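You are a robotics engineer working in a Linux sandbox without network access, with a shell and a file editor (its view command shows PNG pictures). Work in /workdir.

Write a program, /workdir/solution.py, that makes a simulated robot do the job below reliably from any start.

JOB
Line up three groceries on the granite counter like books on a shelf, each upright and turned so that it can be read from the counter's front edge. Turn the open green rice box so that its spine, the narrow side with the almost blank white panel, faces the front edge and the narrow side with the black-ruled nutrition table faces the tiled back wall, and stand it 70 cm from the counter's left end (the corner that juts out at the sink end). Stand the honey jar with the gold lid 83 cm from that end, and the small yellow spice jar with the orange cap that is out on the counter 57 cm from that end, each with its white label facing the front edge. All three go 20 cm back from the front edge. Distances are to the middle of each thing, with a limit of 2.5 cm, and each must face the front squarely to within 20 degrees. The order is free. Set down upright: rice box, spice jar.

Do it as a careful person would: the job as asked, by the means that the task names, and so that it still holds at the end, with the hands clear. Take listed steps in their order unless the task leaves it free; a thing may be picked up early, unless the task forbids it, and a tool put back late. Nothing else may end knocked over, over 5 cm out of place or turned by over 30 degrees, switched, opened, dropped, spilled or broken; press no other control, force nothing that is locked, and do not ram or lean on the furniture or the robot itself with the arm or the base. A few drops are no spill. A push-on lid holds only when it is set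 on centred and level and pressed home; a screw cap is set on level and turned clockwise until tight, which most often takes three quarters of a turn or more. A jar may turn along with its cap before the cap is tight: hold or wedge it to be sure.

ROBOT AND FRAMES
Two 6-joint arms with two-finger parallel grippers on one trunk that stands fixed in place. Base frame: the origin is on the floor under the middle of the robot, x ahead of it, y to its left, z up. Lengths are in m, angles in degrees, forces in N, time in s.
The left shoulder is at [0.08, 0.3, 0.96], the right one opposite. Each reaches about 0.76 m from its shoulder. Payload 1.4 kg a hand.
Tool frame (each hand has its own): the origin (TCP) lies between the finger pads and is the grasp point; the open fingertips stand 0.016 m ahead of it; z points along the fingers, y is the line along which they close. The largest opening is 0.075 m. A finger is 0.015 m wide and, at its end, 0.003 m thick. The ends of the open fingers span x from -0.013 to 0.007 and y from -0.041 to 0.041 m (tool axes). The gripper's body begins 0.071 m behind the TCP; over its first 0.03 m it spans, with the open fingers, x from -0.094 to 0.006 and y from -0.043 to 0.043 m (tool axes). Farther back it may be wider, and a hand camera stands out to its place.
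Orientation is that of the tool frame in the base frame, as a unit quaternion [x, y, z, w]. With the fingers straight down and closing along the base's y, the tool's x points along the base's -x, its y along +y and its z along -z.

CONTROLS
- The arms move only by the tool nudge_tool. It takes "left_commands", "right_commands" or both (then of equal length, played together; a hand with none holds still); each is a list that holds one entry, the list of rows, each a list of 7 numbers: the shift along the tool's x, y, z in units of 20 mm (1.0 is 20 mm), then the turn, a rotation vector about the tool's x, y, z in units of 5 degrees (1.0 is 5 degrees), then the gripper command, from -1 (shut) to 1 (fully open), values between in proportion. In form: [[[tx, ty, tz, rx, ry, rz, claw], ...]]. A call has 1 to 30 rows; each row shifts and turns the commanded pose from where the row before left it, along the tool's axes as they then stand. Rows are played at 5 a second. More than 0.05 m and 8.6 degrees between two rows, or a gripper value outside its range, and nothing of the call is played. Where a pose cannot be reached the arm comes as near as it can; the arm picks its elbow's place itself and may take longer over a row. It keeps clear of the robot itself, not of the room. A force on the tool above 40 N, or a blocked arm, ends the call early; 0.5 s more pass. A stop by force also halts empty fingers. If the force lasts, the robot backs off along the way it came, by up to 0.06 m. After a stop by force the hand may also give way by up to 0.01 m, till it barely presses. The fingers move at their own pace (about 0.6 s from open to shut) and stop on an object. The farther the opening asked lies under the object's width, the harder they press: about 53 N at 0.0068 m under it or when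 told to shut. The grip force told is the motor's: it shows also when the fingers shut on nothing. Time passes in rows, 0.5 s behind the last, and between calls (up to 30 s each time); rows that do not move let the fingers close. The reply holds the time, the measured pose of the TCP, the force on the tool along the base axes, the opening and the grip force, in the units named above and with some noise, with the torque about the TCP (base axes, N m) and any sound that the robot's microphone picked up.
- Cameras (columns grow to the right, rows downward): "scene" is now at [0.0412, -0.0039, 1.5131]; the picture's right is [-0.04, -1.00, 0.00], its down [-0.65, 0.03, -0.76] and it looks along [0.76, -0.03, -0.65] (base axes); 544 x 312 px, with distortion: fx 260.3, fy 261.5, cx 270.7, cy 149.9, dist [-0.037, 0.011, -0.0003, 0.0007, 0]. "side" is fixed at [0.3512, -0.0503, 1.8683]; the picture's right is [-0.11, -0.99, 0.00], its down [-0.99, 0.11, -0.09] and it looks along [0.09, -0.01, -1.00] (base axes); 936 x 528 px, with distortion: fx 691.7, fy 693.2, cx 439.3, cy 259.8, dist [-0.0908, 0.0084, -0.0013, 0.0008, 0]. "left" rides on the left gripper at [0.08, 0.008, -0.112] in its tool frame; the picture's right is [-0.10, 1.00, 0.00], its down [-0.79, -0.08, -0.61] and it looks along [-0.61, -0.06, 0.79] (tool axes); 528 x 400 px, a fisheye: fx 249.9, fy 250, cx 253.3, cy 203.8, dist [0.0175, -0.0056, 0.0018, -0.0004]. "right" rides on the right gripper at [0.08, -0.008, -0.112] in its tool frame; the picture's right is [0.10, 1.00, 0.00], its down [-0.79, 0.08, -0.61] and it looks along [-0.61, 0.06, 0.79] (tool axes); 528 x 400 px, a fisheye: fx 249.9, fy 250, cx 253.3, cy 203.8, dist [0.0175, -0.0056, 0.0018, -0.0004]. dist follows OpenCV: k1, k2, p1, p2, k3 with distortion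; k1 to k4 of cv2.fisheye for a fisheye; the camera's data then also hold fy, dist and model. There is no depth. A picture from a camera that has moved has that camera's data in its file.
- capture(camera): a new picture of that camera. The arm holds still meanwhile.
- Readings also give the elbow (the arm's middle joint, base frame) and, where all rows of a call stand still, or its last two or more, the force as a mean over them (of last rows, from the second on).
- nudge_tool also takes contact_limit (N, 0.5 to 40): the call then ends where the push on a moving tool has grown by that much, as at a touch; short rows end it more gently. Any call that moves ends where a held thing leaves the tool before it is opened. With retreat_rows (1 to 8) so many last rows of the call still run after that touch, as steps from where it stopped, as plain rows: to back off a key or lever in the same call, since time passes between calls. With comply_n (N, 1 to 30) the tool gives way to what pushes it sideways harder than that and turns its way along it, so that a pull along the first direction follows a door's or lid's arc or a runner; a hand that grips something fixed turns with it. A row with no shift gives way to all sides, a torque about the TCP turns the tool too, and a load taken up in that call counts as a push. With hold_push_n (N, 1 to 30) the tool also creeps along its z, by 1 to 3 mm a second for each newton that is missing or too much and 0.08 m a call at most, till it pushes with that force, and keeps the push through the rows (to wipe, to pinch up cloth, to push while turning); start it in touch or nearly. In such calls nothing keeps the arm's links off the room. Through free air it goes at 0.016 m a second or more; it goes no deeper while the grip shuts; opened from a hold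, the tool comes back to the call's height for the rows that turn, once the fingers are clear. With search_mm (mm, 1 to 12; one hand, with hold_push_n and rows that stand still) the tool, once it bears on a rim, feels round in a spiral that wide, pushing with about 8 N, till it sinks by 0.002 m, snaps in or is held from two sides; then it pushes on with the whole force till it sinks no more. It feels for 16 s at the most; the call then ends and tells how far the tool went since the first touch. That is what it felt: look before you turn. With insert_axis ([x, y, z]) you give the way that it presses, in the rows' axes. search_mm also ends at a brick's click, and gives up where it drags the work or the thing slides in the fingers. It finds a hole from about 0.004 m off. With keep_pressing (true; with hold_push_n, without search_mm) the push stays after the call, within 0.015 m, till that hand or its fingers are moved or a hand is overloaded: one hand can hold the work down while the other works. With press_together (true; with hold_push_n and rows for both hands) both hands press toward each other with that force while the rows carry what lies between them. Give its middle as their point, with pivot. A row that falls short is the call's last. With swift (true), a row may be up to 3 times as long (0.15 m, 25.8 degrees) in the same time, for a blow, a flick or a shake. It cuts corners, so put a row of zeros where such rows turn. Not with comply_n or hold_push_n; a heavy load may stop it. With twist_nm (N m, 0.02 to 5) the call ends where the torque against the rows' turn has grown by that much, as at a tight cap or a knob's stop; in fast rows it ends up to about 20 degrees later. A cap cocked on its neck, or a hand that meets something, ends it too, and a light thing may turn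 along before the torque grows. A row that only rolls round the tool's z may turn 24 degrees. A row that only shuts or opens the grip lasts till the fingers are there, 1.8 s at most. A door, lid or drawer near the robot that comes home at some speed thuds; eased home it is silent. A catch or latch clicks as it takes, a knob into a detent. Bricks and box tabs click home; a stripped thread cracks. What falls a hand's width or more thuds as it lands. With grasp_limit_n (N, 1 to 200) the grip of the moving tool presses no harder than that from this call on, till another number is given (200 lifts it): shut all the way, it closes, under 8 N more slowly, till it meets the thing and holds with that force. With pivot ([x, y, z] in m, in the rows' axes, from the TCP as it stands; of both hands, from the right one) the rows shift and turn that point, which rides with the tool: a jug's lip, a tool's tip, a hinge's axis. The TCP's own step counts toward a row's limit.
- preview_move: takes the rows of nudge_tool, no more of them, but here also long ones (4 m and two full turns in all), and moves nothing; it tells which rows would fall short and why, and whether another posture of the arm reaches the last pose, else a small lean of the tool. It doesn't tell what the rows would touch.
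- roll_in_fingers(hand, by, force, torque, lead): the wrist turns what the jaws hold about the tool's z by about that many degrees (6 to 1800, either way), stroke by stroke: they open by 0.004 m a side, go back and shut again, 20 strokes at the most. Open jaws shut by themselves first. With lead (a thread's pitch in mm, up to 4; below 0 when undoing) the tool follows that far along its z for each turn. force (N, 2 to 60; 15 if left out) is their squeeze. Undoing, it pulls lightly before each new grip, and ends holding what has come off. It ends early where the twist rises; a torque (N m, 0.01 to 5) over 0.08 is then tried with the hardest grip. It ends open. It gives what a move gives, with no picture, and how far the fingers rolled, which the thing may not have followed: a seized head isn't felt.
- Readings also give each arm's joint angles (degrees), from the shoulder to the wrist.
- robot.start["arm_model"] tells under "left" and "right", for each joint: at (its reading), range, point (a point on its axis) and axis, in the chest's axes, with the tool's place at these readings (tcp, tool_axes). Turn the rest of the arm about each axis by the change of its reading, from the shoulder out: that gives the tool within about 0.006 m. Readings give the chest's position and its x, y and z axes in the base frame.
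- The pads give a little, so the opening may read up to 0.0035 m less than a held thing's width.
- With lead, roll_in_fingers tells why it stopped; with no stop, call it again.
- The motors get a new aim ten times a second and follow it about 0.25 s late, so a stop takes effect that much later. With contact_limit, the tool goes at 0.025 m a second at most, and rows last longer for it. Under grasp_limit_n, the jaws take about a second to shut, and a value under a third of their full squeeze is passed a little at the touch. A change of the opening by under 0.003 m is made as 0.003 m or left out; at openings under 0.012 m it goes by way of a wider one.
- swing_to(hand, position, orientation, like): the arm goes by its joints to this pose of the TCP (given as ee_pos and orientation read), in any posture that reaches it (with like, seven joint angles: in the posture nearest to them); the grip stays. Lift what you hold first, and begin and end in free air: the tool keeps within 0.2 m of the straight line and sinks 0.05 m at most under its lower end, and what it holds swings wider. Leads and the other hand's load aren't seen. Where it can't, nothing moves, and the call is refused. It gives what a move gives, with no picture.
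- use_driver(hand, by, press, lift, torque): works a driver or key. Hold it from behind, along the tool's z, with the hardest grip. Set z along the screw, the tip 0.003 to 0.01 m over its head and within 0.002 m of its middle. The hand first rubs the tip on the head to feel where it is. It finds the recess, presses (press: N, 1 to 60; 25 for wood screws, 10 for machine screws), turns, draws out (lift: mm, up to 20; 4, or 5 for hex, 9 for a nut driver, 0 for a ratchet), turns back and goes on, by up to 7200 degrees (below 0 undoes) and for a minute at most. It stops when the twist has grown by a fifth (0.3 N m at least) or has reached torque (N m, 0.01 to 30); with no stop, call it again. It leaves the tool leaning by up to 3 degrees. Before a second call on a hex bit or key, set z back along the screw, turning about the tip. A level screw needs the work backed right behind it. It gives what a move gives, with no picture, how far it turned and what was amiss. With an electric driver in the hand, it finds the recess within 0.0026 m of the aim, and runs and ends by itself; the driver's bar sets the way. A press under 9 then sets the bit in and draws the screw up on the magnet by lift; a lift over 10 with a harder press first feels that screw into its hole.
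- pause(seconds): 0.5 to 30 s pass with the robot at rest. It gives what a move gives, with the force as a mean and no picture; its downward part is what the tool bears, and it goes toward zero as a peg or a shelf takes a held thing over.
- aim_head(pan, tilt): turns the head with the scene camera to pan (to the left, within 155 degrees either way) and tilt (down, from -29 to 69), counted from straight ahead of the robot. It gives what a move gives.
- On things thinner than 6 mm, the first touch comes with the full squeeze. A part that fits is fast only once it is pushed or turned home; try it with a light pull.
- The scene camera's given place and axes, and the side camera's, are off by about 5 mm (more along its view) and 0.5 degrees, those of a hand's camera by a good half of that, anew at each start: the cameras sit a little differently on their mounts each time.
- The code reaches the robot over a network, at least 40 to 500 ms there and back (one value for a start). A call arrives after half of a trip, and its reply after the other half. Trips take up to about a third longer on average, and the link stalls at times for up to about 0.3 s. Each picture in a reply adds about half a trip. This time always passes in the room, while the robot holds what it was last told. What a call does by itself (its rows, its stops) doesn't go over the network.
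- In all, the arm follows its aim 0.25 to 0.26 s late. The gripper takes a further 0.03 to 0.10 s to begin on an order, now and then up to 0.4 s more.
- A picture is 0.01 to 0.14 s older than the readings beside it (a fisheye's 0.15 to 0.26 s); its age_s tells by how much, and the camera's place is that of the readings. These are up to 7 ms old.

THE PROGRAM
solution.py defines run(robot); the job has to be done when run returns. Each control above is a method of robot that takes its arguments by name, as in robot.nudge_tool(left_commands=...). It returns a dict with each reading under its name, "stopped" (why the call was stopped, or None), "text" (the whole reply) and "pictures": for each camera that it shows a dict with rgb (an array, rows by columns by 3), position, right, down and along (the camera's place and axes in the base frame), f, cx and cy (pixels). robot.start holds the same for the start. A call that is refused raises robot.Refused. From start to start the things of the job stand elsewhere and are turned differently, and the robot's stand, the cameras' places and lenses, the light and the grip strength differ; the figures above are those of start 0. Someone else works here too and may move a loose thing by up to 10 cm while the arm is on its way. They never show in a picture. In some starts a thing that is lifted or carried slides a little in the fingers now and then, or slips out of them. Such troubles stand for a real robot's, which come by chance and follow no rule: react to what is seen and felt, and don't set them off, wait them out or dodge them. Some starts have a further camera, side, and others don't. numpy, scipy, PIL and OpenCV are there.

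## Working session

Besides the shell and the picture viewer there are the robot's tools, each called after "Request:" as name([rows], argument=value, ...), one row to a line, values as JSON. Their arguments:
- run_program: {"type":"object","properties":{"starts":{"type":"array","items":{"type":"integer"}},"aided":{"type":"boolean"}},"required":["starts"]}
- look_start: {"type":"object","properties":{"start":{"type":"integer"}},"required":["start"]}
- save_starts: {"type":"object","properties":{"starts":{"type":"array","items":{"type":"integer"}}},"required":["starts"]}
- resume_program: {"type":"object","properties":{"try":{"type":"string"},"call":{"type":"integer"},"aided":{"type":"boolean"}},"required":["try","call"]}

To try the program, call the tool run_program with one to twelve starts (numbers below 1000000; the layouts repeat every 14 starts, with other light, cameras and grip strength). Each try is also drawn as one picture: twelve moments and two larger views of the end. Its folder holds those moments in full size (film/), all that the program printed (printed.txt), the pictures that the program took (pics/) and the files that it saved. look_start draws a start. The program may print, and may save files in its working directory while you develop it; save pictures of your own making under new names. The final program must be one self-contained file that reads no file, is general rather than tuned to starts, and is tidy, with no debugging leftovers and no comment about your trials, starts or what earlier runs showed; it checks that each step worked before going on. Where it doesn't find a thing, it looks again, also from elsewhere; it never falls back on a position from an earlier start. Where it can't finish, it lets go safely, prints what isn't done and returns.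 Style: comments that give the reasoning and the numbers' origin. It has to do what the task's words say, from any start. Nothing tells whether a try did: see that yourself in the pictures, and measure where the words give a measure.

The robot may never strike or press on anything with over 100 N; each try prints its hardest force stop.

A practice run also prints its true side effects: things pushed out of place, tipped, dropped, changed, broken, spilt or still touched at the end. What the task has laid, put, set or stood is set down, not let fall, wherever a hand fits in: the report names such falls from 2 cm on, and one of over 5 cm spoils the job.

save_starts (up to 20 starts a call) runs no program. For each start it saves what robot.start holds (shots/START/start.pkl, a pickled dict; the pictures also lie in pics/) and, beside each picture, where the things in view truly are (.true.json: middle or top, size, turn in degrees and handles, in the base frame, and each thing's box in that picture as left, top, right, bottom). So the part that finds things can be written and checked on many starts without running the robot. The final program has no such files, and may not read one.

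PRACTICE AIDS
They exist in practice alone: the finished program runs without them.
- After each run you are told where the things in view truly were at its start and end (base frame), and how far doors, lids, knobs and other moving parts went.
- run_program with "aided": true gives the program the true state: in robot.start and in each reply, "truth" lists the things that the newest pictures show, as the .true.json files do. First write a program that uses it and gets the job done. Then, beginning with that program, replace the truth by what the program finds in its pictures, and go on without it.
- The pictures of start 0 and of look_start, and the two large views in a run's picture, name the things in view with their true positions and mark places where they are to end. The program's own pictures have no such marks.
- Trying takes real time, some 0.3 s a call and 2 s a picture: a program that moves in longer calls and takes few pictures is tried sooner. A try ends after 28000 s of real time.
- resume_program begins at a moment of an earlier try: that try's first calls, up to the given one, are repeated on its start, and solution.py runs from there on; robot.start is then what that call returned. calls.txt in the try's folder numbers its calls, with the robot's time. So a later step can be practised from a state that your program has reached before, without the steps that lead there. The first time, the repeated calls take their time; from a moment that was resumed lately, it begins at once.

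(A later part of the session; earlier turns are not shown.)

```bash
cd /workdir; ls runs | tail -20; grep -n "" runs/011_start6/log.txt | cut -c1-220 | head -150
```

```text
007_start0
007_start22
008_start0
009_start1
009_start22
009_start25
009_start27
009_start3
009_start5
010_start1
010_start2
010_start27
010_start4
011_start10
011_start12
011_start36
011_start39
011_start6
011_start7
011_start9
1: 12.3 corner [0.351 0.649 0.9  ] -0.024843937435064117
2: 12.3   glimpse rice box [ 0.457 -0.11  91.1  ] 0.68 err 0.9 2.0 1
3: 12.3   glimpse honey jar [ 0.512 -0.276] 0.78 err 0.9 1.5 164
4: 12.3   glimpse spice jar [0.518 0.234] 0.65 err -0.9 1.0 -35
5: 12.3 rice box left az -89 -> 0 tilt 62 to [ 0.543 -0.045] 180 via [ 0.46  -0.077  0.5  ]
6: 27.5   transit 13 ease 0.024 0.067
7: 35.3   glimpse rice box [ 0.457 -0.11  91.5  ] 0.68 err 0.9 2.0 2
8: 35.3   glimpse honey jar [ 0.512 -0.276] 0.78 err 0.9 1.5 164
9: 35.3   glimpse spice jar [0.518 0.234] 0.64 err -1.4 0.5 -35
10: 38.5   glimpse rice box [ 0.457 -0.11  91.5  ] 0.68 err 0.9 2.0 2
11: 38.5   glimpse honey jar [ 0.512 -0.276] 0.77 err 0.9 1.5 164
12: 38.5   glimpse spice jar [0.518 0.234] 0.65 err -0.9 1.0 -35
13: 40.6   located (101, 133) shift [ 3.263  0.913 -3.203] change [ 3.263  0.913 -3.203] twist [ 2.128 -0.475  0.75 ]
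14: 40.6   inspect rice box [ 0.457 -0.108 91.5  ] 0.67 err 1.4 3.5 2 ruling 0.0020086141
15: 40.6 rice box left az -88 -> 0 tilt 62 to [ 0.543 -0.045] 180 via [ 0.46  -0.076  0.5  ]
16: 42.6    reach [ 2.416  0.422 -1.118] [-0.208  0.121  0.126] dq [-0.243  0.369 -0.174 -0.303 -0.253  0.147] trim [0. 0. 0. 0. 0. 0.]
17: 43.7   located (86, 103) shift [ 4.041  1.141 -3.041] change [0.778 0.228 0.162] twist [ 2.077 -0.467  0.752]
18: 43.7   inspect rice box [ 0.458 -0.108 91.5  ] 0.61 err 2.4 4.0 2 ruling 0.004099964
19: 45.5    reach [ 0.963 -0.411 -0.759] [-0.015 -0.106  0.065] dq [-0.003  0.16  -0.048 -0.216  0.079  0.014] trim [0. 0. 0. 0. 0. 0.]
20: 48.7   shut 0.0476 16.5 [ 0.337 -0.389  1.659]
21: 52.1      (moved long grain rice box [-0.003  0.002  0.013] 0.0 z0 0.912 tilt 1 )
22: 52.1   lifted [-1.063  1.711 -2.941] 0.0476
23: 53.5      (moved long grain rice box [ 0.002 -0.001  0.004] 0.0 z0 0.917 tilt 1 )
24: 53.5    reach [ 0.563 -0.811 -1.159] [-0.304 -0.203 -0.257] dq [-0.028  0.071  0.372 -0.707 -0.3   -0.11 ] trim [0. 0. 0. 0. 0. 0.]
25: 59.8      (moved long grain rice box [0.08  0.064 0.003] 88.0 z0 0.92 tilt 1 )
26: 60.9   NOT located (55, 62)
27: 60.9   carried [-2.432 -1.062 -0.841] 0.0476 ([0.535, -0.047, 1.005], -2.0, 1, 0.92)
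28: 62.3    reach [ 0.432 -1.438  0.841] [ 0.163 -0.355  0.162] dq [ 0.208  0.329 -0.505 -0.006  0.521 -0.078] trim [0. 0. 0. 0. 0. 0.]
29: 63.7      (moved long grain rice box [-0.002  0.001 -0.015] 0.0 z0 0.903 tilt 1 )
30: 63.7   down 3.8 [-1.7  0.3 -5.4] 0.0476
31: 65.2      (moved long grain rice box [ 0.003 -0.002 -0.005] 0.0 z0 0.9 tilt 1 )
32: 65.2   down -0.1 [ 0.1   -1.2   -0.141] 0.0473
33: 69.2   press -4.0 [-1.6 -0.2 -3.9] 0.0473
34: 76.0   located (174, 189) shift [-1.4    3.711  0.246] change [-5.441  2.57   3.287] twist [ 1.903 -1.238  0.738]
35: 76.0   inspect rice box [   0.534   -0.045 -180.73 ] 0.6 err -1.5 2.7 1 ruling 0.0032097234
36: 76.0 honey jar right az 23 -> 10 tilt 50 to [ 0.55  -0.175] 180 via [ 0.531 -0.225  0.5  ]
37: 76.0   transit 54 ease 0.028 0.067
38: 86.1   transit 28 ease 0.031 0.069
39: 89.8   glimpse rice box [ 0.532 -0.045  0.   ] 0.5 err -3.0 3.2 2
40: 89.8   glimpse honey jar [ 0.512 -0.276] 0.78 err 0.9 1.5 164
41: 89.8   glimpse spice jar [0.518 0.234] 0.65 err -1.4 1.0 -35
42: 92.5   glimpse rice box [ 0.532 -0.045  0.   ] 0.5 err -3.0 3.2 2
43: 92.5   glimpse honey jar [ 0.513 -0.275] 0.73 err 1.9 2.5 164
44: 92.5   glimpse spice jar [0.518 0.234] 0.65 err -1.4 1.0 -35
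45: 94.5   located (305, 324) shift [-0.487 -0.554 -2.904] change [-0.487 -0.554 -2.904] twist [-1.295  0.336  0.587]
46: 94.5   inspect honey jar [ 0.51  -0.276] 197.0 0.68 err -0.6 2.0 1
47: 94.5 honey jar right az 27 -> 10 tilt 50 to [ 0.55  -0.175] 180 via [ 0.53  -0.225  0.5  ]
48: 96.7    reach [-1.044 -0.446 -0.584] [ 0.251 -0.138  0.067] dq [-0.22  -0.236  0.508 -0.381 -0.388 -0.012] trim [0. 0. 0. 0. 0. 0.]
49: 97.9   located (222, 245) shift [-0.272 -0.521 -3.103] change [ 0.214  0.032 -0.199] twist [-1.342  0.31   0.608]
50: 97.9   inspect honey jar [ 0.51  -0.276] 197.0 0.73 err -0.6 2.0 1
51: 99.8    reach [-0.057  0.033  0.603] [ 0.298 -0.112  0.046] dq [-0.123 -0.083  0.088 -0.148 -0.331  0.114] trim [0. 0. 0. 0. 0. 0.]
52:101.6   shut 0.0683 27.6 [ 0.757 -0.533 -0.403]
53:105.0      (moved honey jar [-0.002  0.002  0.012] 0.0 z0 0.911 tilt 1 )
54:105.0   lifted [-0.343 -0.633 -6.903] 0.0683
55:106.8    reach [ 1.143 -0.567  6.803] [ 0.002 -1.085 -0.184] dq [-0.052 -0.752 -0.067 -0.327  0.072  0.165] trim [0. 0. 0. 0. 0. 0.]
56:108.3      (moved honey jar [ 0.002 -0.001  0.004] -1.0 z0 0.916 tilt 1 )
57:108.3    reach [-0.357  0.333  2.203] [ 0.093 -0.316  0.318] dq [-0.067 -0.291  0.015  0.036 -0.348 -0.198] trim [-0.  -0.4 -0.  -0.2  0.   0.1]
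58:111.1      (moved honey jar [0.037 0.101 0.004] -16.0 z0 0.92 tilt 0 )
59:112.2   NOT located (33, 36)
60:112.2   carried [-2.188  0.285  1.097] 0.0683 ([0.547, -0.175, 0.968], -90.0, 0, 0.92)
61:113.5    reach [ 1.188  1.915 -1.1  ] [-0.199  0.27   0.068] dq [ 0.241  0.582 -0.709  0.44   0.206  0.014] trim [-0.  -0.4 -0.  -0.2  0.   0.1]
62:115.1      (moved honey jar [ 0.     0.    -0.007] 0.0 z0 0.914 tilt 0 )
63:115.1   down 15.3 [-0.8  0.9  3.1] 0.0683
64:116.9      (moved honey jar [ 0.    -0.002 -0.01 ] 0.0 z0 0.904 tilt 0 )
65:116.9   down 5.5 [-0.3 -1.7  3.3] 0.0683
66:118.4   down 3.9 [-0.4    1.1    3.897] 0.0683
67:121.8      (moved honey jar [-0.001  0.    -0.003] 0.0 z0 0.9 tilt 0 )
68:121.8   press -0.6 [-1.5 -1.1 -4.5] 0.0683
69:122.8   press -0.7 [ 0.  -0.1 -0.1] 0.0683
70:129.6   located (150, 166) shift [-0.849 -0.922 -3.413] change [-0.577 -0.401 -0.311] twist [-1.825  0.328  0.692]
71:129.6   inspect honey jar [ 0.546 -0.175] 180.0 0.81 err -1.1 2.4 0
72:129.6 rice box left az 0 -> 0 tilt 62 to [ 0.543 -0.045] 180 via [ 0.498 -0.045  0.5  ]
73:129.6   transit 44 ease 0.039 0.074
74:137.9   transit 54 ease 0.024 0.066
75:145.7   glimpse rice box [ 0.532 -0.045 -0.7  ] 0.5 err -3.0 3.2 1
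76:145.7   glimpse honey jar [ 0.549 -0.175] 0.68 err 1.9 1.9 -180
77:145.7   glimpse spice jar [0.517 0.234] 0.65 err -1.9 0.5 -35
78:148.5   glimpse rice box [  0.437  -0.072 185.6  ] 0.1 err -98.5 -23.8 8
79:148.5   glimpse honey jar [ 0.549 -0.176] 0.46 err 1.9 0.9 -180
80:148.5   glimpse spice jar [0.534 0.243] 0.56 err 15.1 9.5 -35
81:148.5 MOVED at the station
82:148.5 rice box left az -1 -> 0 tilt 62 to [ 0.543 -0.045] 180 via [ 0.498 -0.045  0.5  ]
83:148.5   transit 54 ease 0.024 0.064
84:151.7   glimpse rice box [ 0.532 -0.045 -0.7  ] 0.5 err -3.0 3.2 1
85:151.7   glimpse honey jar [ 0.549 -0.176] 0.68 err 2.4 1.4 -180
86:151.7   glimpse spice jar [0.517 0.234] 0.65 err -1.9 0.5 -35
87:151.7 MOVED on the way
88:151.7 rice box left az -1 -> 0 tilt 62 to [ 0.543 -0.045] 180 via [ 0.498 -0.045  0.5  ]
89:151.7   transit 54 ease 0.024 0.066
90:154.0   glimpse rice box [  0.532  -0.045 179.7  ] 0.51 err -3.0 3.2 2
91:154.0   glimpse honey jar [ 0.549 -0.176] 0.68 err 1.9 1.4 -180
92:154.0   glimpse spice jar [0.517 0.234] 0.65 err -1.9 0.5 -35
93:156.7   glimpse rice box [  0.425  -0.095 154.4  ] 0.13 err -110.0 -47.3 -24
94:156.7   glimpse honey jar [ 0.549 -0.177] 0.56 err 1.9 -0.1 -180
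95:156.7   glimpse spice jar [0.537 0.245] 0.56 err 18.1 11.5 -35
96:156.7 MOVED at the station
97:156.7 rice box left az 0 -> 0 tilt 62 to [ 0.543 -0.045] 180 via [ 0.498 -0.045  0.5  ]
98:156.7   transit 54 ease 0.024 0.064
99:160.0   glimpse rice box [ 0.532 -0.045 -0.7  ] 0.5 err -3.0 3.2 1
100:160.0   glimpse honey jar [ 0.549 -0.175] 0.69 err 2.4 1.9 -180
101:160.0   glimpse spice jar [0.517 0.234] 0.66 err -1.9 0.5 -35
102:160.0 MOVED on the way
103:160.0 rice box left az -1 -> 0 tilt 62 to [ 0.543 -0.045] 180 via [ 0.498 -0.045  0.5  ]
104:160.0   transit 54 ease 0.024 0.066
105:162.2   glimpse rice box [  0.532  -0.045 179.7  ] 0.5 err -3.0 3.2 2
106:162.2   glimpse honey jar [ 0.549 -0.176] 0.68 err 1.9 1.4 -180
107:162.2   glimpse spice jar [0.518 0.234] 0.65 err -1.4 1.0 -35
108:164.8   glimpse rice box [  0.434  -0.069 184.9  ] 0.1 err -101.5 -20.8 7
109:164.8   glimpse honey jar [ 0.548 -0.183] 0.49 err 1.4 -6.1 -180
110:164.8   glimpse spice jar [0.533 0.242] 0.58 err 14.1 9.0 -35
111:164.8 MOVED at the station
112:164.8 rice box left az 0 -> 0 tilt 62 to [ 0.543 -0.045] 180 via [ 0.498 -0.045  0.5  ]
113:164.8   transit 54 ease 0.024 0.064
114:168.1   glimpse rice box [  0.532  -0.045 179.7  ] 0.5 err -3.0 3.2 2
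115:168.1   glimpse honey jar [ 0.549 -0.176] 0.67 err 1.9 1.4 -180
116:168.1   glimpse spice jar [0.518 0.234] 0.65 err -0.9 1.0 -35
117:168.1 MOVED on the way
118:168.1 rice box left az 0 -> 0 tilt 62 to [ 0.543 -0.045] 180 via [ 0.498 -0.045  0.5  ]
119:168.1   transit 54 ease 0.024 0.066
120:170.2   glimpse rice box [ 0.532 -0.045 -0.7  ] 0.51 err -3.0 3.2 1
121:170.2   glimpse honey jar [ 0.549 -0.176] 0.68 err 1.9 1.4 -180
122:170.2   glimpse spice jar [0.518 0.234] 0.65 err -1.4 1.0 -35
123:172.9   glimpse rice box [ 0.489 -0.03  -1.5  ] 0.09 err -46.5 17.7 0
124:172.9   glimpse honey jar [ 0.548 -0.182] 0.5 err 1.4 -5.1 -180
125:172.9   glimpse spice jar [0.534 0.243] 0.58 err 15.1 9.5 -35
126:172.9 MOVED at the station
127:172.9 rice box left az -1 -> 0 tilt 62 to [ 0.543 -0.045] 180 via [ 0.498 -0.045  0.5  ]
128:172.9   transit 54 ease 0.024 0.064
129:176.1   glimpse rice box [ 0.532 -0.045 -0.7  ] 0.5 err -3.0 3.2 1
130:176.1   glimpse honey jar [ 0.549 -0.176] 0.69 err 1.9 1.4 -180
131:176.1   glimpse spice jar [0.517 0.234] 0.65 err -1.9 0.5 -35
132:176.1 MOVED on the way
133:176.1 rice box left az -1 -> 0 tilt 62 to [ 0.543 -0.045] 180 via [ 0.498 -0.045  0.5  ]
134:176.1   transit 54 ease 0.024 0.067
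135:178.2   glimpse rice box [  0.532  -0.045 179.   ] 0.51 err -3.0 3.2 1
136:178.2   glimpse honey jar [ 0.549 -0.176] 0.68 err 1.9 1.4 -180
137:178.2   glimpse spice jar [0.517 0.234] 0.65 err -1.9 0.5 -35
138:180.9   glimpse rice box [ 0.483 -0.029 -1.5  ] 0.1 err -52.0 19.2 0
139:180.9   glimpse honey jar [ 0.549 -0.177] 0.51 err 2.4 -0.1 -180
140:180.9   glimpse spice jar [0.534 0.243] 0.57 err 15.1 9.5 -35
141:180.9 MOVED at the station
142:180.9 rice box left az -1 -> 0 tilt 62 to [ 0.543 -0.045] 180 via [ 0.498 -0.045  0.5  ]
143:180.9   transit 54 ease 0.024 0.064
144:184.1   glimpse rice box [ 0.532 -0.045 -0.7  ] 0.5 err -3.0 3.2 1
145:184.1   glimpse honey jar [ 0.549 -0.176] 0.67 err 1.9 1.4 -180
146:184.1   glimpse spice jar [0.518 0.234] 0.65 err -0.9 1.0 -35
147:184.1 MOVED on the way
148:184.1 rice box left az -1 -> 0 tilt 62 to [ 0.543 -0.045] 180 via [ 0.498 -0.045  0.5  ]
149:184.1   transit 54 ease 0.024 0.067
150:186.2   glimpse rice box [ 0.532 -0.045 -0.7  ] 0.51 err -3.0 3.2 1
```

```bash
cd /workdir; cat dev/p1_camera.py dev/p2_things.py
```

```text
import collections
import copy
import itertools

import cv2
import numpy as np
from scipy.optimize import least_squares
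from scipy.spatial.transform import Rotation, Slerp

TOP = 0.90              # height of the counter's top, the usual one of a kitchen
SLAB = 0.025            # thickness of the granite as its front face shows it
BARE = 0.265            # depth of the bare strip of granite; behind it lie board, scale and stove
CELL = 0.002            # cell of the counter's map, a little finer than a head camera's pixel
UP = np.array([0.0, 0.0, 1.0])


class Trouble(Exception):
    """A step did not work; the message says which."""


def wrap(angle):
    return (angle + 180.0) % 360.0 - 180.0


def heading(angle):
    """The level unit vector that points `angle` degrees left of straight ahead."""
    a = np.radians(angle)
    return np.stack([np.cos(a), np.sin(a), 0 * a], -1)


def bearing(vector):
    return np.degrees(np.arctan2(vector[..., 1], vector[..., 0]))


def length(vector):
    return np.linalg.norm(vector, axis=-1)


def blur(image, sigma):
    return cv2.GaussianBlur(image, (0, 0), sigma)


# ---------------------------------------------------------------- cameras and the counter

class View:
    """One picture with its camera's model and place."""

    def __init__(self, picture):
        self.rgb = np.asarray(picture["rgb"], np.float32)
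        self.position = np.array(picture["position"], float)
        columns = np.array([picture[name] for name in ("right", "down", "along")]).T
        self.axes = Rotation.from_matrix(columns).as_matrix()
        self.focal = np.array([picture["f"], picture.get("fy", picture["f"])])
        self.centre = np.array([picture["cx"], picture["cy"]])
        self.dist = np.r_[picture.get("dist", []), np.zeros(5)]
        self.fisheye = picture.get("model") == "fisheye"

    def moved(self, change):
        """This view with its camera shifted and turned (m, rad) in its own axes."""
        view = copy.copy(self)
        view.position = self.position + self.axes @ change[:3]
        view.axes = self.axes @ Rotation.from_rotvec(change[3:]).as_matrix()
        return view

    def rays(self, points):
        return (points - self.position) @ self.axes

    def ground(self, rays):
        """Where rays, given in the camera's axes, meet the plane of the counter."""
        way = rays @ self.axes.T
        return self.position + way * ((TOP - self.position[2]) / way[:, 2:])

    def project(self, points):
        """Pixels of points, and whether each lies in the picture (OpenCV's lens models)."""
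        p, k = self.rays(points), self.dist
        if self.fisheye:
            r = np.hypot(p[..., 0], p[..., 1]) + 1e-12
            t = np.arctan2(r, p[..., 2])
            t2 = t * t
            xy = p[..., :2] * (t * (1 + t2 * (k[0] + t2 * (k[1] + t2 * (k[2] + t2 * k[3])))) / r)[..., None]
            seen = t < 1.03                     # the image circle ends at 60 degrees
        else:
            x, y = (p[..., i] / np.maximum(p[..., 2], 1e-6) for i in (0, 1))
            r2 = np.minimum(x * x + y * y, 3.0)  # beyond the corners the polynomial folds back
            gain = 1 + r2 * (k[0] + r2 * (k[1] + r2 * k[4]))
            xy = np.stack([x * gain + 2 * k[2] * x * y + k[3] * (r2 + 2 * x * x),
                           y * gain + 2 * k[3] * x * y + k[2] * (r2 + 2 * y * y)], -1)
            seen = r2 < 3.0
        pixel = xy * self.focal + self.centre
        height, width = self.rgb.shape[:2]
        return pixel, seen & (pixel > 1).all(-1) & (pixel < [width - 2, height - 2]).all(-1)

    def sample(self, points, image=None):
        """The picture's (or a derived image's) values at points, zero outside of it."""
        image = self.rgb if image is None else image
        pixel, seen = self.project(points)
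        flat = np.where(seen[..., None], pixel, -9).astype(np.float32).reshape(-1, 2)
        block = np.resize(flat, (len(flat) // 1024 + 1, 1024, 2))     # remap wants a picture's shape
        values = cv2.remap(image, block, None, cv2.INTER_LINEAR).reshape(-1, *image.shape[2:])
        return values[:len(flat)].reshape(seen.shape + image.shape[2:]), seen


def ramp(value, low, high):
    return np.clip((value - low) / (high - low), 0, 1)


def hues(colour):
    """Log ratios red/green and green/blue, which shade does not change."""
    r, g, b = np.moveaxis(np.log(colour + 0.03), -1, 0)
    return r - g, g - b


def colour_classes(colour):
    """How much each pixel looks like a part of the groceries (0 to 1).

    Relative to the granite the hues are: orange cap (0.6, 0.9), turmeric (0.3, 0.9), gold
    (0.2, 0.7), honey (0.6, 0.2), green card (-0.6, 0.4), and the wooden board behind them
    (0.1, 0.2). Each ramp crosses a half about where a blurred edge does.
    """
    red, yellow = hues(colour)
    green = ramp(red, -0.06, -0.36) * ramp(yellow, -0.05, 0.1)
    return {"cap": ramp(red, 0.15, 0.45) * ramp(yellow, 0.1, 0.4) * ramp(red - 0.38 * yellow, 0.0, 0.12),
            "spice": ramp(yellow, 0.15, 0.6) * ramp(red, 0.08, 0.24),
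            "gold": ramp(yellow, 0.15, 0.5) * ramp(yellow - 1.6 * red, -0.02, 0.15) * ramp(red, -0.25, -0.1),
            "honey": ramp(red, 0.12, 0.45) * ramp(red - 0.8 * yellow, 0.0, 0.15),
            "green": green,
            # Shade and sheen hide the card's hue at its foot and rims, but it stays dark in red.
            "card": 0.4 * green + 0.6 * ramp(colour[..., 0], 1.0, 0.3)}


def log_grey(view, points):
    rgb, seen = view.sample(points)
    return np.log(rgb.mean(-1) + 15), seen      # the 15 keeps the grain of dark pixels small


def speckle(view, points):
    """The granite's grain (4 to 16 mm) as seen from above, freed of brightness and contrast."""
    grey, seen = log_grey(view, points)
    weight = seen.astype(np.float32)

    def soft(image, sigma):
        return blur(image * weight, sigma) / (blur(weight, sigma) + 1e-6)

    grain = soft(grey, 0.9) - soft(grey, 4)
    return grain / np.sqrt(soft(grain * grain, 8) + 0.02 ** 2) * weight, seen


def match_patches(first, second, usable, points, reach, stride, least):
    """Finds 4 cm patches of one speckle image in another; gives their places in both."""
    half, found = 10, []
    first, second = (np.pad(image, half + reach) for image in (first, second))
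    inner = cv2.blur(usable.astype(np.float32), (2 * half + 1,) * 2) > 0.8
    for i, j in np.argwhere(inner[::stride, ::stride]) * stride:
        patch = first[i + reach:i + reach + 2 * half + 1, j + reach:j + reach + 2 * half + 1]
        window = second[i:i + 2 * (half + reach) + 1, j:j + 2 * (half + reach) + 1]
        fit = cv2.matchTemplate(window, patch, cv2.TM_CCOEFF_NORMED)
        _, best, _, (v, u) = cv2.minMaxLoc(fit)
        if best > least and 0 < min(u, v) and max(u, v) < 2 * reach:
            before, after = fit[[u - 1, u], [v, v - 1]], fit[[u + 1, u], [v, v + 1]]
            du, dv = 0.5 * (before - after) / (before - 2 * best + after - 1e-9) + [u - reach, v - reach]
            found.append([points[i, j], points[i, j] + du * (points[1, 0] - points[0, 0])
                          + dv * (points[0, 1] - points[0, 0])])
    return np.array(found).reshape(-1, 2, 3).transpose(1, 0, 2)


def grain_onset(views, points, before, after):
    """The row of a grid at which smooth paint gives way to granite, or None.

    The grid's rows run along the edge that is sought. Along such a row the granite
    flickers and a cupboard's front does not; the median ignores handles and joints.
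    `before` and `after` are the numbers of rows that are compared.
    """
    total, count = 0.0, 0
    for view in views:
        grey, seen = log_grey(view, points)
        flicker = np.median(np.abs(grey[:, 4:] - grey[:, :-4]), axis=1)
        total, count = total + flicker * seen.all(1), count + seen.all(1)
    level = total / np.maximum(count, 1)
    rows = [i for i in range(before, len(level) - after) if count[i - before:i + after].all()]
    if not rows:
        return None
    log = np.log(level + 0.005)
    row = max(rows, key=lambda i: log[i:i + after].mean() - log[i - before:i].mean())
    low, high = np.median(level[row - 10:row - 2]), np.median(level[row + 2:row + 10])
    if high < 2 * low:
        return None
    # The blurred step lies where an ideal one would give the same sum.
    return row + 3.5 - np.clip((level[row - 4:row + 4] - low) / (high - low), 0, 1).sum()


class Counter:
    """The counter's frame and a map of its granite, made from the head's views.

    The head camera's stated place is off by enough to misplace the corner by 3 cm. The
    error sits in its mount, so it is the same in every view, and only the right
    correction makes the granite of all views coincide.
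    """

    def __init__(self, views):
        self.corner, self.back = np.array([0.0, 0.0, TOP]), 0.0
        self.mount = np.zeros(6)
        self.find_edges(views)
        self.calibrate(views)
        views = [view.moved(self.mount) for view in views]
        self.find_edges(views)
        self.points, self.bare = self.strip()
        grains = [speckle(view, self.points) for view in views]
        count = sum(seen.astype(np.float32) for _, seen in grains)
        self.grain = (sum(grain for grain, _ in grains) / np.maximum(count, 1)).astype(np.float32)
        self.bare &= count > 0

    def place(self, along, depth):
        """The point of the top that lies so far from the left end and from the front edge."""
        return (self.corner + np.multiply.outer(along, heading(self.back - 90))
                + np.multiply.outer(depth, heading(self.back)))

    def measure(self, points):
        offset = points - self.corner
        return offset @ heading(self.back - 90), offset @ heading(self.back)

    def strip(self):
        """A grid over the front of the counter, and its part that holds no board or stove."""
        along, depth = np.meshgrid(np.arange(-0.04, 1.5, CELL), np.arange(-0.04, 0.34, CELL))
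        return self.place(along, depth), (along > 0.01) & (depth > 0.005) & (depth < BARE)

    def find_edges(self, views):
        # The head sees the slab's front face too, so the granite ends at that face's lower edge.
        xs, marks = np.arange(0.08, 0.85, CELL), []
        for y in np.arange(-0.55, 0.56, 0.05):
            x, across = np.meshgrid(xs, y + np.arange(-0.06, 0.06, CELL), indexing="ij")
            row = grain_onset(views, np.stack([x, across, 0 * x + TOP - SLAB], -1), 25, 40)
            if row is not None:
                marks.append([y, xs[0] + row * CELL])
        y, x = np.array(marks).reshape(-1, 2).T
        lines = [np.polyfit(y[list(pair)], x[list(pair)], 1) for pair in itertools.combinations(range(len(y)), 2)]
        on_line = max((np.abs(np.polyval(line, y) - x) < 0.004 for line in lines), key=np.sum, default=y < -9)
        if on_line.sum() < 8:
            raise Trouble("the counter's front edge was not found")
        slope, ahead = np.polyfit(y[on_line], x[on_line], 1)
        self.corner, self.back = np.array([ahead, 0.0, TOP]), -np.degrees(np.arctan(slope))
        # The corner juts out 14 cm before the sink's counter; left of it there is no granite.
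        alongs = np.arange(-1.2, 0.0, CELL)
        along, depth = np.meshgrid(alongs, np.arange(0.01, 0.125, CELL), indexing="ij")
        row = grain_onset(views, self.place(along, depth), 30, 100)
        if row is None:
            raise Trouble("the counter's left end was not found")
        self.corner = self.place(alongs[0] + row * CELL, 0.0)

    def calibrate(self, views):
        points, bare = self.strip()
        for reach in (14, 3):
            now = [view.moved(self.mount) for view in views]
            grains = [speckle(view, points) for view in now]
            pairs = []
            for i, j in itertools.combinations(range(len(now)), 2):
                usable = bare & grains[i][1] & grains[j][1]
                a, b = match_patches(grains[i][0], grains[j][0], usable, points, reach, 16, 0.7)
                pairs.append((i, now[i].rays(a), j, now[j].rays(b)))

            def misfit(mount):
                # Weighed by a patch's accuracy (0.5 mm) and the mount's stated errors.
                trial = [view.moved(mount) for view in views]
                gaps = [(trial[i].ground(a) - trial[j].ground(b))[:, :2].ravel() for i, a, j, b in pairs]
                return np.r_[np.concatenate(gaps) / 0.0005, mount[:3] / 0.005, mount[3:] / np.radians(0.5)]

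            fit = least_squares(misfit, self.mount, loss="cauchy", x_scale=0.01)
            self.mount = fit.x
        if (np.abs(fit.fun) < 2).sum() < 400:
            raise Trouble("the head's views of the counter do not fit together")

    def balance(self, view):
        """Adds the view's colours relative to the granite's, which is free of light and cast."""
        points = self.points[self.bare][::7]
        rgb, seen = view.sample(points, blur(view.rgb, 3))
        distance = np.where(seen, length(points - view.position), np.inf)
        near = seen & (distance < distance.min() + 0.25)
        granite = np.median(rgb[near], 0) if near.sum() > 30 else view.rgb.mean((0, 1))
        view.colour = (view.rgb / granite).astype(np.float32)
        view.classes = colour_classes(view.colour)
        return view

    def locate(self, view):
        """A hand camera's view, moved to where its granite fits the map; None if it doesn't."""
        ahead = view.position + 0.17 * heading(bearing(view.axes[:, 2]))
        column = int((self.measure(ahead)[0] + 0.04) / CELL)
        near = np.s_[:, max(0, column - 130):max(2, column + 130)]
        points, grain, bare = self.points[near], self.grain[near], self.bare[near]
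        change, chance = np.zeros(6), np.random.default_rng(0)
        for reach in (22, 8, 3):                # 6 degrees move the granite by some 4 cm
            now = view.moved(change)
            own, seen = speckle(now, points)
            steep = now.position[2] - TOP > 0.22 * length(points - now.position)
            a, b = match_patches(own, grain, seen & steep & bare, points, reach, 6, 0.45)
            if len(a) < 15:
                return None
            agree = np.ones(len(a), bool)
            if reach > 10:                      # a wide search has many false matches: RANSAC
                source, agree = np.c_[a[:, :2], np.ones(len(a))], ~agree
                for _ in range(500):
                    three = chance.choice(len(a), 3, replace=False)
                    warp = np.linalg.lstsq(source[three], b[three, :2], rcond=None)[0]
                    close = length(source @ warp - b[:, :2]) < 0.003
                    if np.abs(warp[:2] - np.eye(2)).max() < 0.35 and close.sum() > agree.sum():
                        agree = close
            rays, targets = now.rays(a[agree]), b[agree]

            def misfit(c):
                gaps = (view.moved(c).ground(rays) - targets)[:, :2]
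                return np.r_[gaps.ravel() / 0.001, c[:3] / 0.01, c[3:] / np.radians(3.5)]
< truncated lines 310-402 >
            return r[:, None] * heading(angle) + height * UP

        # Marks: a colour class, where it must or must not be (across the view, toward
        # the camera, up), and a weight. Lids begin at 85 mm and labels end at 57 mm.
        self.marks = [(lid, band(lid_radius, 0.0865, height - 0.001), 0.4),
                      (lid, ring(lid_radius * np.array([0.4, 0.7, 0.95]), 0, 320), 0.15),
                      (lid, flanks(lid_radius, 0.087, height - 0.002), -0.3),
                      (lid, ring(lid_radius + 2 * beside, 200, 340), -0.15),
                      (lid, band(lid_radius, 0.079, 0.0845, 0.7), -0.15),
                      (fill, band(inner, 0.058, 0.066), 0.45),
                      (fill, flanks(inner, 0.058, 0.066), -0.2),
                      (fill, band(radius, 0.049, 0.0565), -0.1)]
        # Only a hand's camera makes out the coloured arc under the label, which tells the distance.
        self.close_marks = [(base, band(radius, 0.005, 0.008, 0.7), 0.25), (base, band(radius, -0.002, 0.003, 0.7), -0.15)]

    def gap(self, points):
        return outside(length((points - self.foot)[..., :2]) - self.radius, points[..., 2] - TOP - self.height)

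    def outline(self):
        return self.radius * heading(np.arange(0, 360, 22.5))

    def grip_point(self, tilt):
        """Where the TCP goes: how far before the thing's axis, and how high."""
        return 0.0, self.grip_height

    def score(self, view, poses):
        foot = np.c_[poses[:, :2], np.full(len(poses), TOP)]
        toward = heading(bearing(view.position - foot))
        frames = np.stack([np.cross(UP, toward), toward, 0 * toward + UP], 1)
        return sum(weight * view.sample(foot[:, None] + points @ frames, view.classes[name])[0].mean(1)
                   for name, points, weight in self.marks + (self.close_marks if view.fisheye else []))

    def search(self, view, places):
        """The best fit (pose, score) among places on the counter."""
        hint = (view.sample(places + 0.095 * UP, blur(view.classes[self.lid], 2))[0]
                + view.sample(places + 0.055 * UP, blur(view.classes[self.fill], 2))[0])
        poses = places[np.argsort(-hint)[:1500]] * [1, 1, 0]
        return climb(lambda poses: self.score(view, poses), poses, [(0.002, 0), (0.0005, 0)])

    def glimpse(self, view, places):
        """Seeks the jar in a distant view; tells whether it has moved."""
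        pose, score = self.search(view, places)
        DEV.log("  glimpse", self.name, pose[:2], round(score, 2), DEV.err(self, pose), level=2)  #DEV
        if score < self.SEEN:
            return False
        self.lost = False
        # A hand's close view is the better one, so its place stands unless it fits much worse.
        if self.foot is not None and (length(pose[:2] - self.foot[:2]) < 0.01
                                      or self.score(view, self.foot[None])[0] > score - 0.1):
            return False
        self.stand(pose)
        self.read = False
        if self.facing is None:
            self.facing = self.label_facing(view, self.foot) or 0.0
        return True

    def inspect(self, view):
        """Measures place and facing in a hand's close view; False if the jar isn't in it."""
        pose, score = self.search(view, self.foot + around(self.PUSHED, 0.003))
        facing = self.label_facing(view, np.array([*pose[:2], TOP]))
        DEV.log("  inspect", self.name, pose[:2], facing, round(score, 2), DEV.err(self, [*pose[:2], facing or 0]))  #DEV
        if score < self.SEEN or facing is None:
            return False
        self.stand(pose)
        self.facing, self.read = facing, True
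        return True

    def label_facing(self, view, foot):
        """The bearing of the label's middle that best explains the view; None if it isn't in it."""
        toward = bearing(view.position - foot)
        aside = np.arange(-66.0, 67.0, 2.0)
        z, angle = np.meshgrid(np.arange(0.011, 0.0545, 0.001), toward + aside, indexing="ij")
        colour, seen = view.sample(foot + self.radius * heading(angle) + z[..., None] * UP, view.colour)
        rows = seen.all(1)                      # the picture's edge may cut the label's foot off
        if rows.mean() < 0.3:
            return None
        colour, z = colour[rows], z[rows]
        red, yellow = hues(colour)
        light = np.log(colour[..., 1] + 0.03)
        white = np.percentile(light, 80, axis=0)
        # Paper is grey and about as bright as the granite; the fillings are coloured or dark.
        tint = np.percentile(red + 0.6 * yellow, 40, axis=0)
        paper = ramp(tint, 0.35, 0.12) * ramp(white, -0.9, -0.55)
        ink = np.clip(red + yellow - np.percentile(red + yellow, 30, axis=0), -0.1, 0.3)
        dark = np.clip(white - light - 0.5 * np.maximum(ink, 0), 0, 0.4)
        weight = np.cos(np.radians(aside))
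        on_label = wrap(toward + aside - np.arange(360.0)[:, None])
        misfit = (np.abs(paper - ramp(np.abs(on_label), self.label + 3, self.label - 3)) * weight).sum(1)
        # With no end of the label in view the print decides: coloured lettering and a frame
        # on the middle panel, black small print and a bar code on the wings.
        for image, blocks in ((ink, self.lettering), (dark, self.small_print)):
            drawn = np.zeros((360,) + z.shape, np.float32)
            for left, right, low, high, strength in blocks:
                drawn += strength * ((ramp(on_label, left - 2, left + 2) * ramp(on_label, right + 2, right - 2))[:, None]
                                     * ((z > low) & (z < high)))
            misfit += 25 * (((image - drawn) ** 2 - image ** 2).mean(1) * weight * paper).sum(1)
        return float(np.argmin(misfit))


class Box(Thing):
    """The rice box. Its own x points out of the spine, the side that is to be read."""

    half = np.array([0.0555, 0.022])    # half its length and thickness
    height = 0.172                      # with the flaps, which stand up from 0.148 and lean in

    sides = np.array([0, 180])          # only its thickness fits between the fingers
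    tilts = (62, 70, 54, 78, 45, 35)
    width = 0.048
    forward = 0.007                     # at 20 cm its far end would be 12 mm from the board
    squeeze = 20                        # N; four times its weight, and card stands no hard grip

    def gap(self, points):
        offset = points - self.foot
        long, short = (np.abs(offset @ heading(self.facing + angle)) for angle in (0, 90))
        return outside(outside(long - self.half[0], short - self.half[1]), offset[..., 2] - self.height)

    def outline(self):
        return lattice(np.linspace(-1, 1, 6), [-1, 0, 1], [0]) * [*self.half, 0]

    def grip_point(self, tilt):
        # Under the flaps, and as near over the middle as leaves 1 cm to the gripper's body.
        height, t = 0.122, np.radians(tilt)
        inset = (0.071 - 0.01 - (self.height - height) * np.cos(t)) / np.sin(t)
        return max(self.half[0] - inset, 0.0), height

    def faces(self):
        """Each upright face: its axes, its distance from the middle, half its width, if it is wide."""
        for angle in (0, 90, 180, 270):
            wide = angle % 180 == 90
            yield np.array([heading(angle), heading(angle + 90), UP]), *self.half[::-1 if wide else 1], wide

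    @staticmethod
    def placed(points, poses):
        frames = np.stack([heading(poses[:, 2]), heading(poses[:, 2] + 90), 0 * poses + UP], 1)
        return (poses * [1, 1, 0] + TOP * UP)[:, None] + points @ frames

    def score(self, view, poses):
        """How much green lies where these poses would show it, less what lies where they wouldn't."""
        total, breadth = 0.0, 0.0
        for frame, out, half, wide in self.faces():
            row = np.linspace(-1, 1, 10 if wide else 6) * (half - 0.002)
            marks = [(lattice([out], row, [0.139, 0.146, 0.156, 0.167]), 2.0),      # top and flaps
                     (lattice([out - 0.003], 0.8 * row, [0.175, 0.181]), -1.0),     # the brown mouth
                     (lattice([out + 0.003, out + 0.008], row, [0.0]), -1.0),       # the granite before it
                     (lattice([out], row[[0, -1]], np.linspace(0.01, 0.13, 8)), 1.5) if wide else
                     (lattice([out], 0.7 * row, np.linspace(0.03, 0.125, 4)), -1.0)]  # the white panel
            toward = heading(bearing(view.position - self.placed(out * frame[:1], poses)[:, 0]))
            shown = np.maximum((toward * heading(poses[:, 2] + bearing(frame[0]))).sum(-1), 0)
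            for points, weight in marks:
                green, seen = view.sample(self.placed(points @ frame, poses), view.classes["green"])
                total = total + weight * half * shown * ((green - 0.3) * seen).mean(1)
            breadth = breadth + half * shown
        return total / (3 * np.sqrt(breadth * self.half[0]))

    def edge_pairs(self, view, pose):
        """Pairs of points on the card and just off it, along the edges that the view shows."""
        eye = Rotation.from_euler("z", -pose[2], degrees=True).apply(view.position - [*pose[:2], TOP])
        gaps = np.array([0.5, 1.1, 1.8, 2.5]) * max(length(eye) / view.focal[0], 0.002)
        edges = []
        for frame, out, half, wide in self.faces():
            toward = heading(bearing(eye - out * frame[0]))
            aside, ups = np.cross(UP, toward), np.linspace(0.02, 0.13, 10)
            row = np.linspace(-0.8, 0.8, 16 if wide else 6) * half
            rim = lattice([out - (0.0045 if wide or toward @ frame[0] > 0.3 else 0.008)], row, [self.height]) @ frame
            if toward @ frame[0] > 0.3:
                edges.append((rim, -UP, UP))
                if not wide:
                    edges.append((lattice([out], 0.8 * row, [0.136]) @ frame, UP, -UP))
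            elif eye[2] > 2 * self.height:      # from above, the dark mouth shows the other rims
                edges.append((rim, -frame[0], frame[0]))
            if toward @ frame[0] < 0.1:
                continue
            for side in (1, -1):
                if not wide:            # the white panel leaves a green border of 3 mm
                    edges.append((lattice([out], [side * 0.0195], ups) @ frame, side * aside / 2, -side * aside / 2))
                elif heading(bearing(eye - side * half * frame[1])) @ (side * frame[1]) < 0.1:
                    edges.append((lattice([out], [side * half], ups) @ frame, -side * aside, side * aside))
        return [np.concatenate([edge[0] + gap * edge[i] for edge in edges for gap in gaps]) for i in (1, 2)]

    def sharpen(self, view, poses, steps):
        """Fits the box to its edges, from poses that lie close together; gives the pose and the contrast."""
        pair = self.edge_pairs(view, poses.mean(0))

        def contrast(poses):
            (on, seen_on), (off, seen_off) = (view.sample(self.placed(points, poses), view.classes["card"])
                                              for points in pair)
            return ((on - off) * (seen_on & seen_off)).mean(1)

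        return climb(contrast, poses, steps)

    def search(self, view, places):
        """The best fit (pose, score) among places on the counter; which end is which stays open."""
        soft = blur(view.classes["green"], 2)
        hint = sum(view.sample(places + z * UP, soft)[0] for z in (0.02, 0.06, 0.1, 0.14, 0.16))
        best = places[np.argsort(-hint)[:1200:2]]
        poses = np.concatenate([best * [1, 1, 0] + [0, 0, angle] for angle in range(0, 180, 10)])
        starts = poses[np.argsort(-self.score(view, poses))[[0, 2, 6, 15]]]
        fits = [self.sharpen(view, pose[None], [(0.002, 3)]) for pose in starts]
        pose, _ = max(fits, key=lambda fit: fit[1] + 0.3 * self.score(view, fit[0][None])[0])
        pose, contrast = self.sharpen(view, pose[None], [(0.001, 1.5), (0.0005, 0.7)])
        return pose, contrast + 0.5 * self.score(view, pose[None])[0]

    def glimpse(self, view, places):
        """Seeks the box in a distant view; tells whether it has moved."""
        pose, score = self.search(view, places)
        DEV.log("  glimpse", self.name, pose, round(score, 2), DEV.err(self, pose), level=2)  #DEV
        if score < self.SEEN:
            return False
        # From afar both ends look alike: the spine is taken to be the one that has turned least.
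        before = 100.0 if self.facing is None else self.facing
        turn = wrap(2 * (pose[2] - before)) / 2
        moved = self.stand(pose) or abs(turn) > 10
        self.facing, self.read = before + turn, self.read and not moved
        return moved

    def inspect(self, view):
        """Measures the box in a hand's close view of one end, and reads which end that is."""
        guess = np.array([*self.foot[:2], self.facing])         # such a view hardly shows a turn
        pose, score = self.sharpen(view, guess + around(0.03, 0.0015), [(0.0005, 0)])
        foot = np.array([*pose[:2], TOP])
        end = self.facing + (0 if (view.position - foot) @ heading(self.facing) > 0 else 180)
        ruling = self.ruling(view, foot, end)
        DEV.log("  inspect", self.name, pose, round(score, 2), DEV.err(self, pose), "ruling", ruling)  #DEV
        if score < self.SEEN or ruling is None:
            return False
        self.stand(pose)
        self.facing, self.read = wrap(end + (180 if ruling > 0.06 else 0)), True
        return True

    def ruling(self, view, foot, facing):
        """How strongly the middle of a narrow side's panel is ruled: near 0 if it is blank."""
        z, across = np.meshgrid(np.arange(0.06, 0.115, 0.0005), np.linspace(-0.012, 0.012, 15), indexing="ij")
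        points = foot + self.half[0] * heading(facing) + across[..., None] * heading(facing + 90) + z[..., None] * UP
        colour, seen = view.sample(points, view.colour)
        rows = np.log(colour.mean((1, 2)) + 0.03)
        rows -= np.polyval(np.polyfit(z[:, 0], rows, 2), z[:, 0])
        return rows.std() if seen.all() else None


def groceries():
    return [Box("rice box", 0.70, 0.52),
            Jar("honey jar", 0.83, 0.5, 0.035, 0.028, 0.099, (0.058, 0.07), 96, "gold", "honey", "gold",
                lettering=[(-36, 36, 0.035, 0.044, 0.2), (-25, 27, 0.046, 0.052, 0.1), (-6, 6, 0.019, 0.027, 0.25),
                           (-55, -52, 0.0, 0.06, 0.1), (53, 56, 0.0, 0.06, 0.1)],
                small_print=[(-89, -63, 0.038, 0.052, 0.2), (63, 90, 0.033, 0.052, 0.15), (66, 91, 0.015, 0.024, 0.35),
                             (-12, 12, 0.030, 0.033, 0.2)]),
            Jar("spice jar", 0.57, 0.12, 0.0215, 0.0185, 0.103, (0.06, 0.043), 130, "cap", "spice", "spice",
                lettering=[(-45, 44, 0.036, 0.043, 0.2), (-36, 36, 0.046, 0.053, 0.15),
                           (-54, -50, 0.0, 0.06, 0.1), (50, 54, 0.0, 0.06, 0.1)],
                small_print=[(-121, -66, 0.041, 0.053, 0.2), (65, 119, 0.036, 0.053, 0.15), (73, 112, 0.015, 0.025, 0.35),
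                             (-12, 16, 0.030, 0.033, 0.1)])]
```

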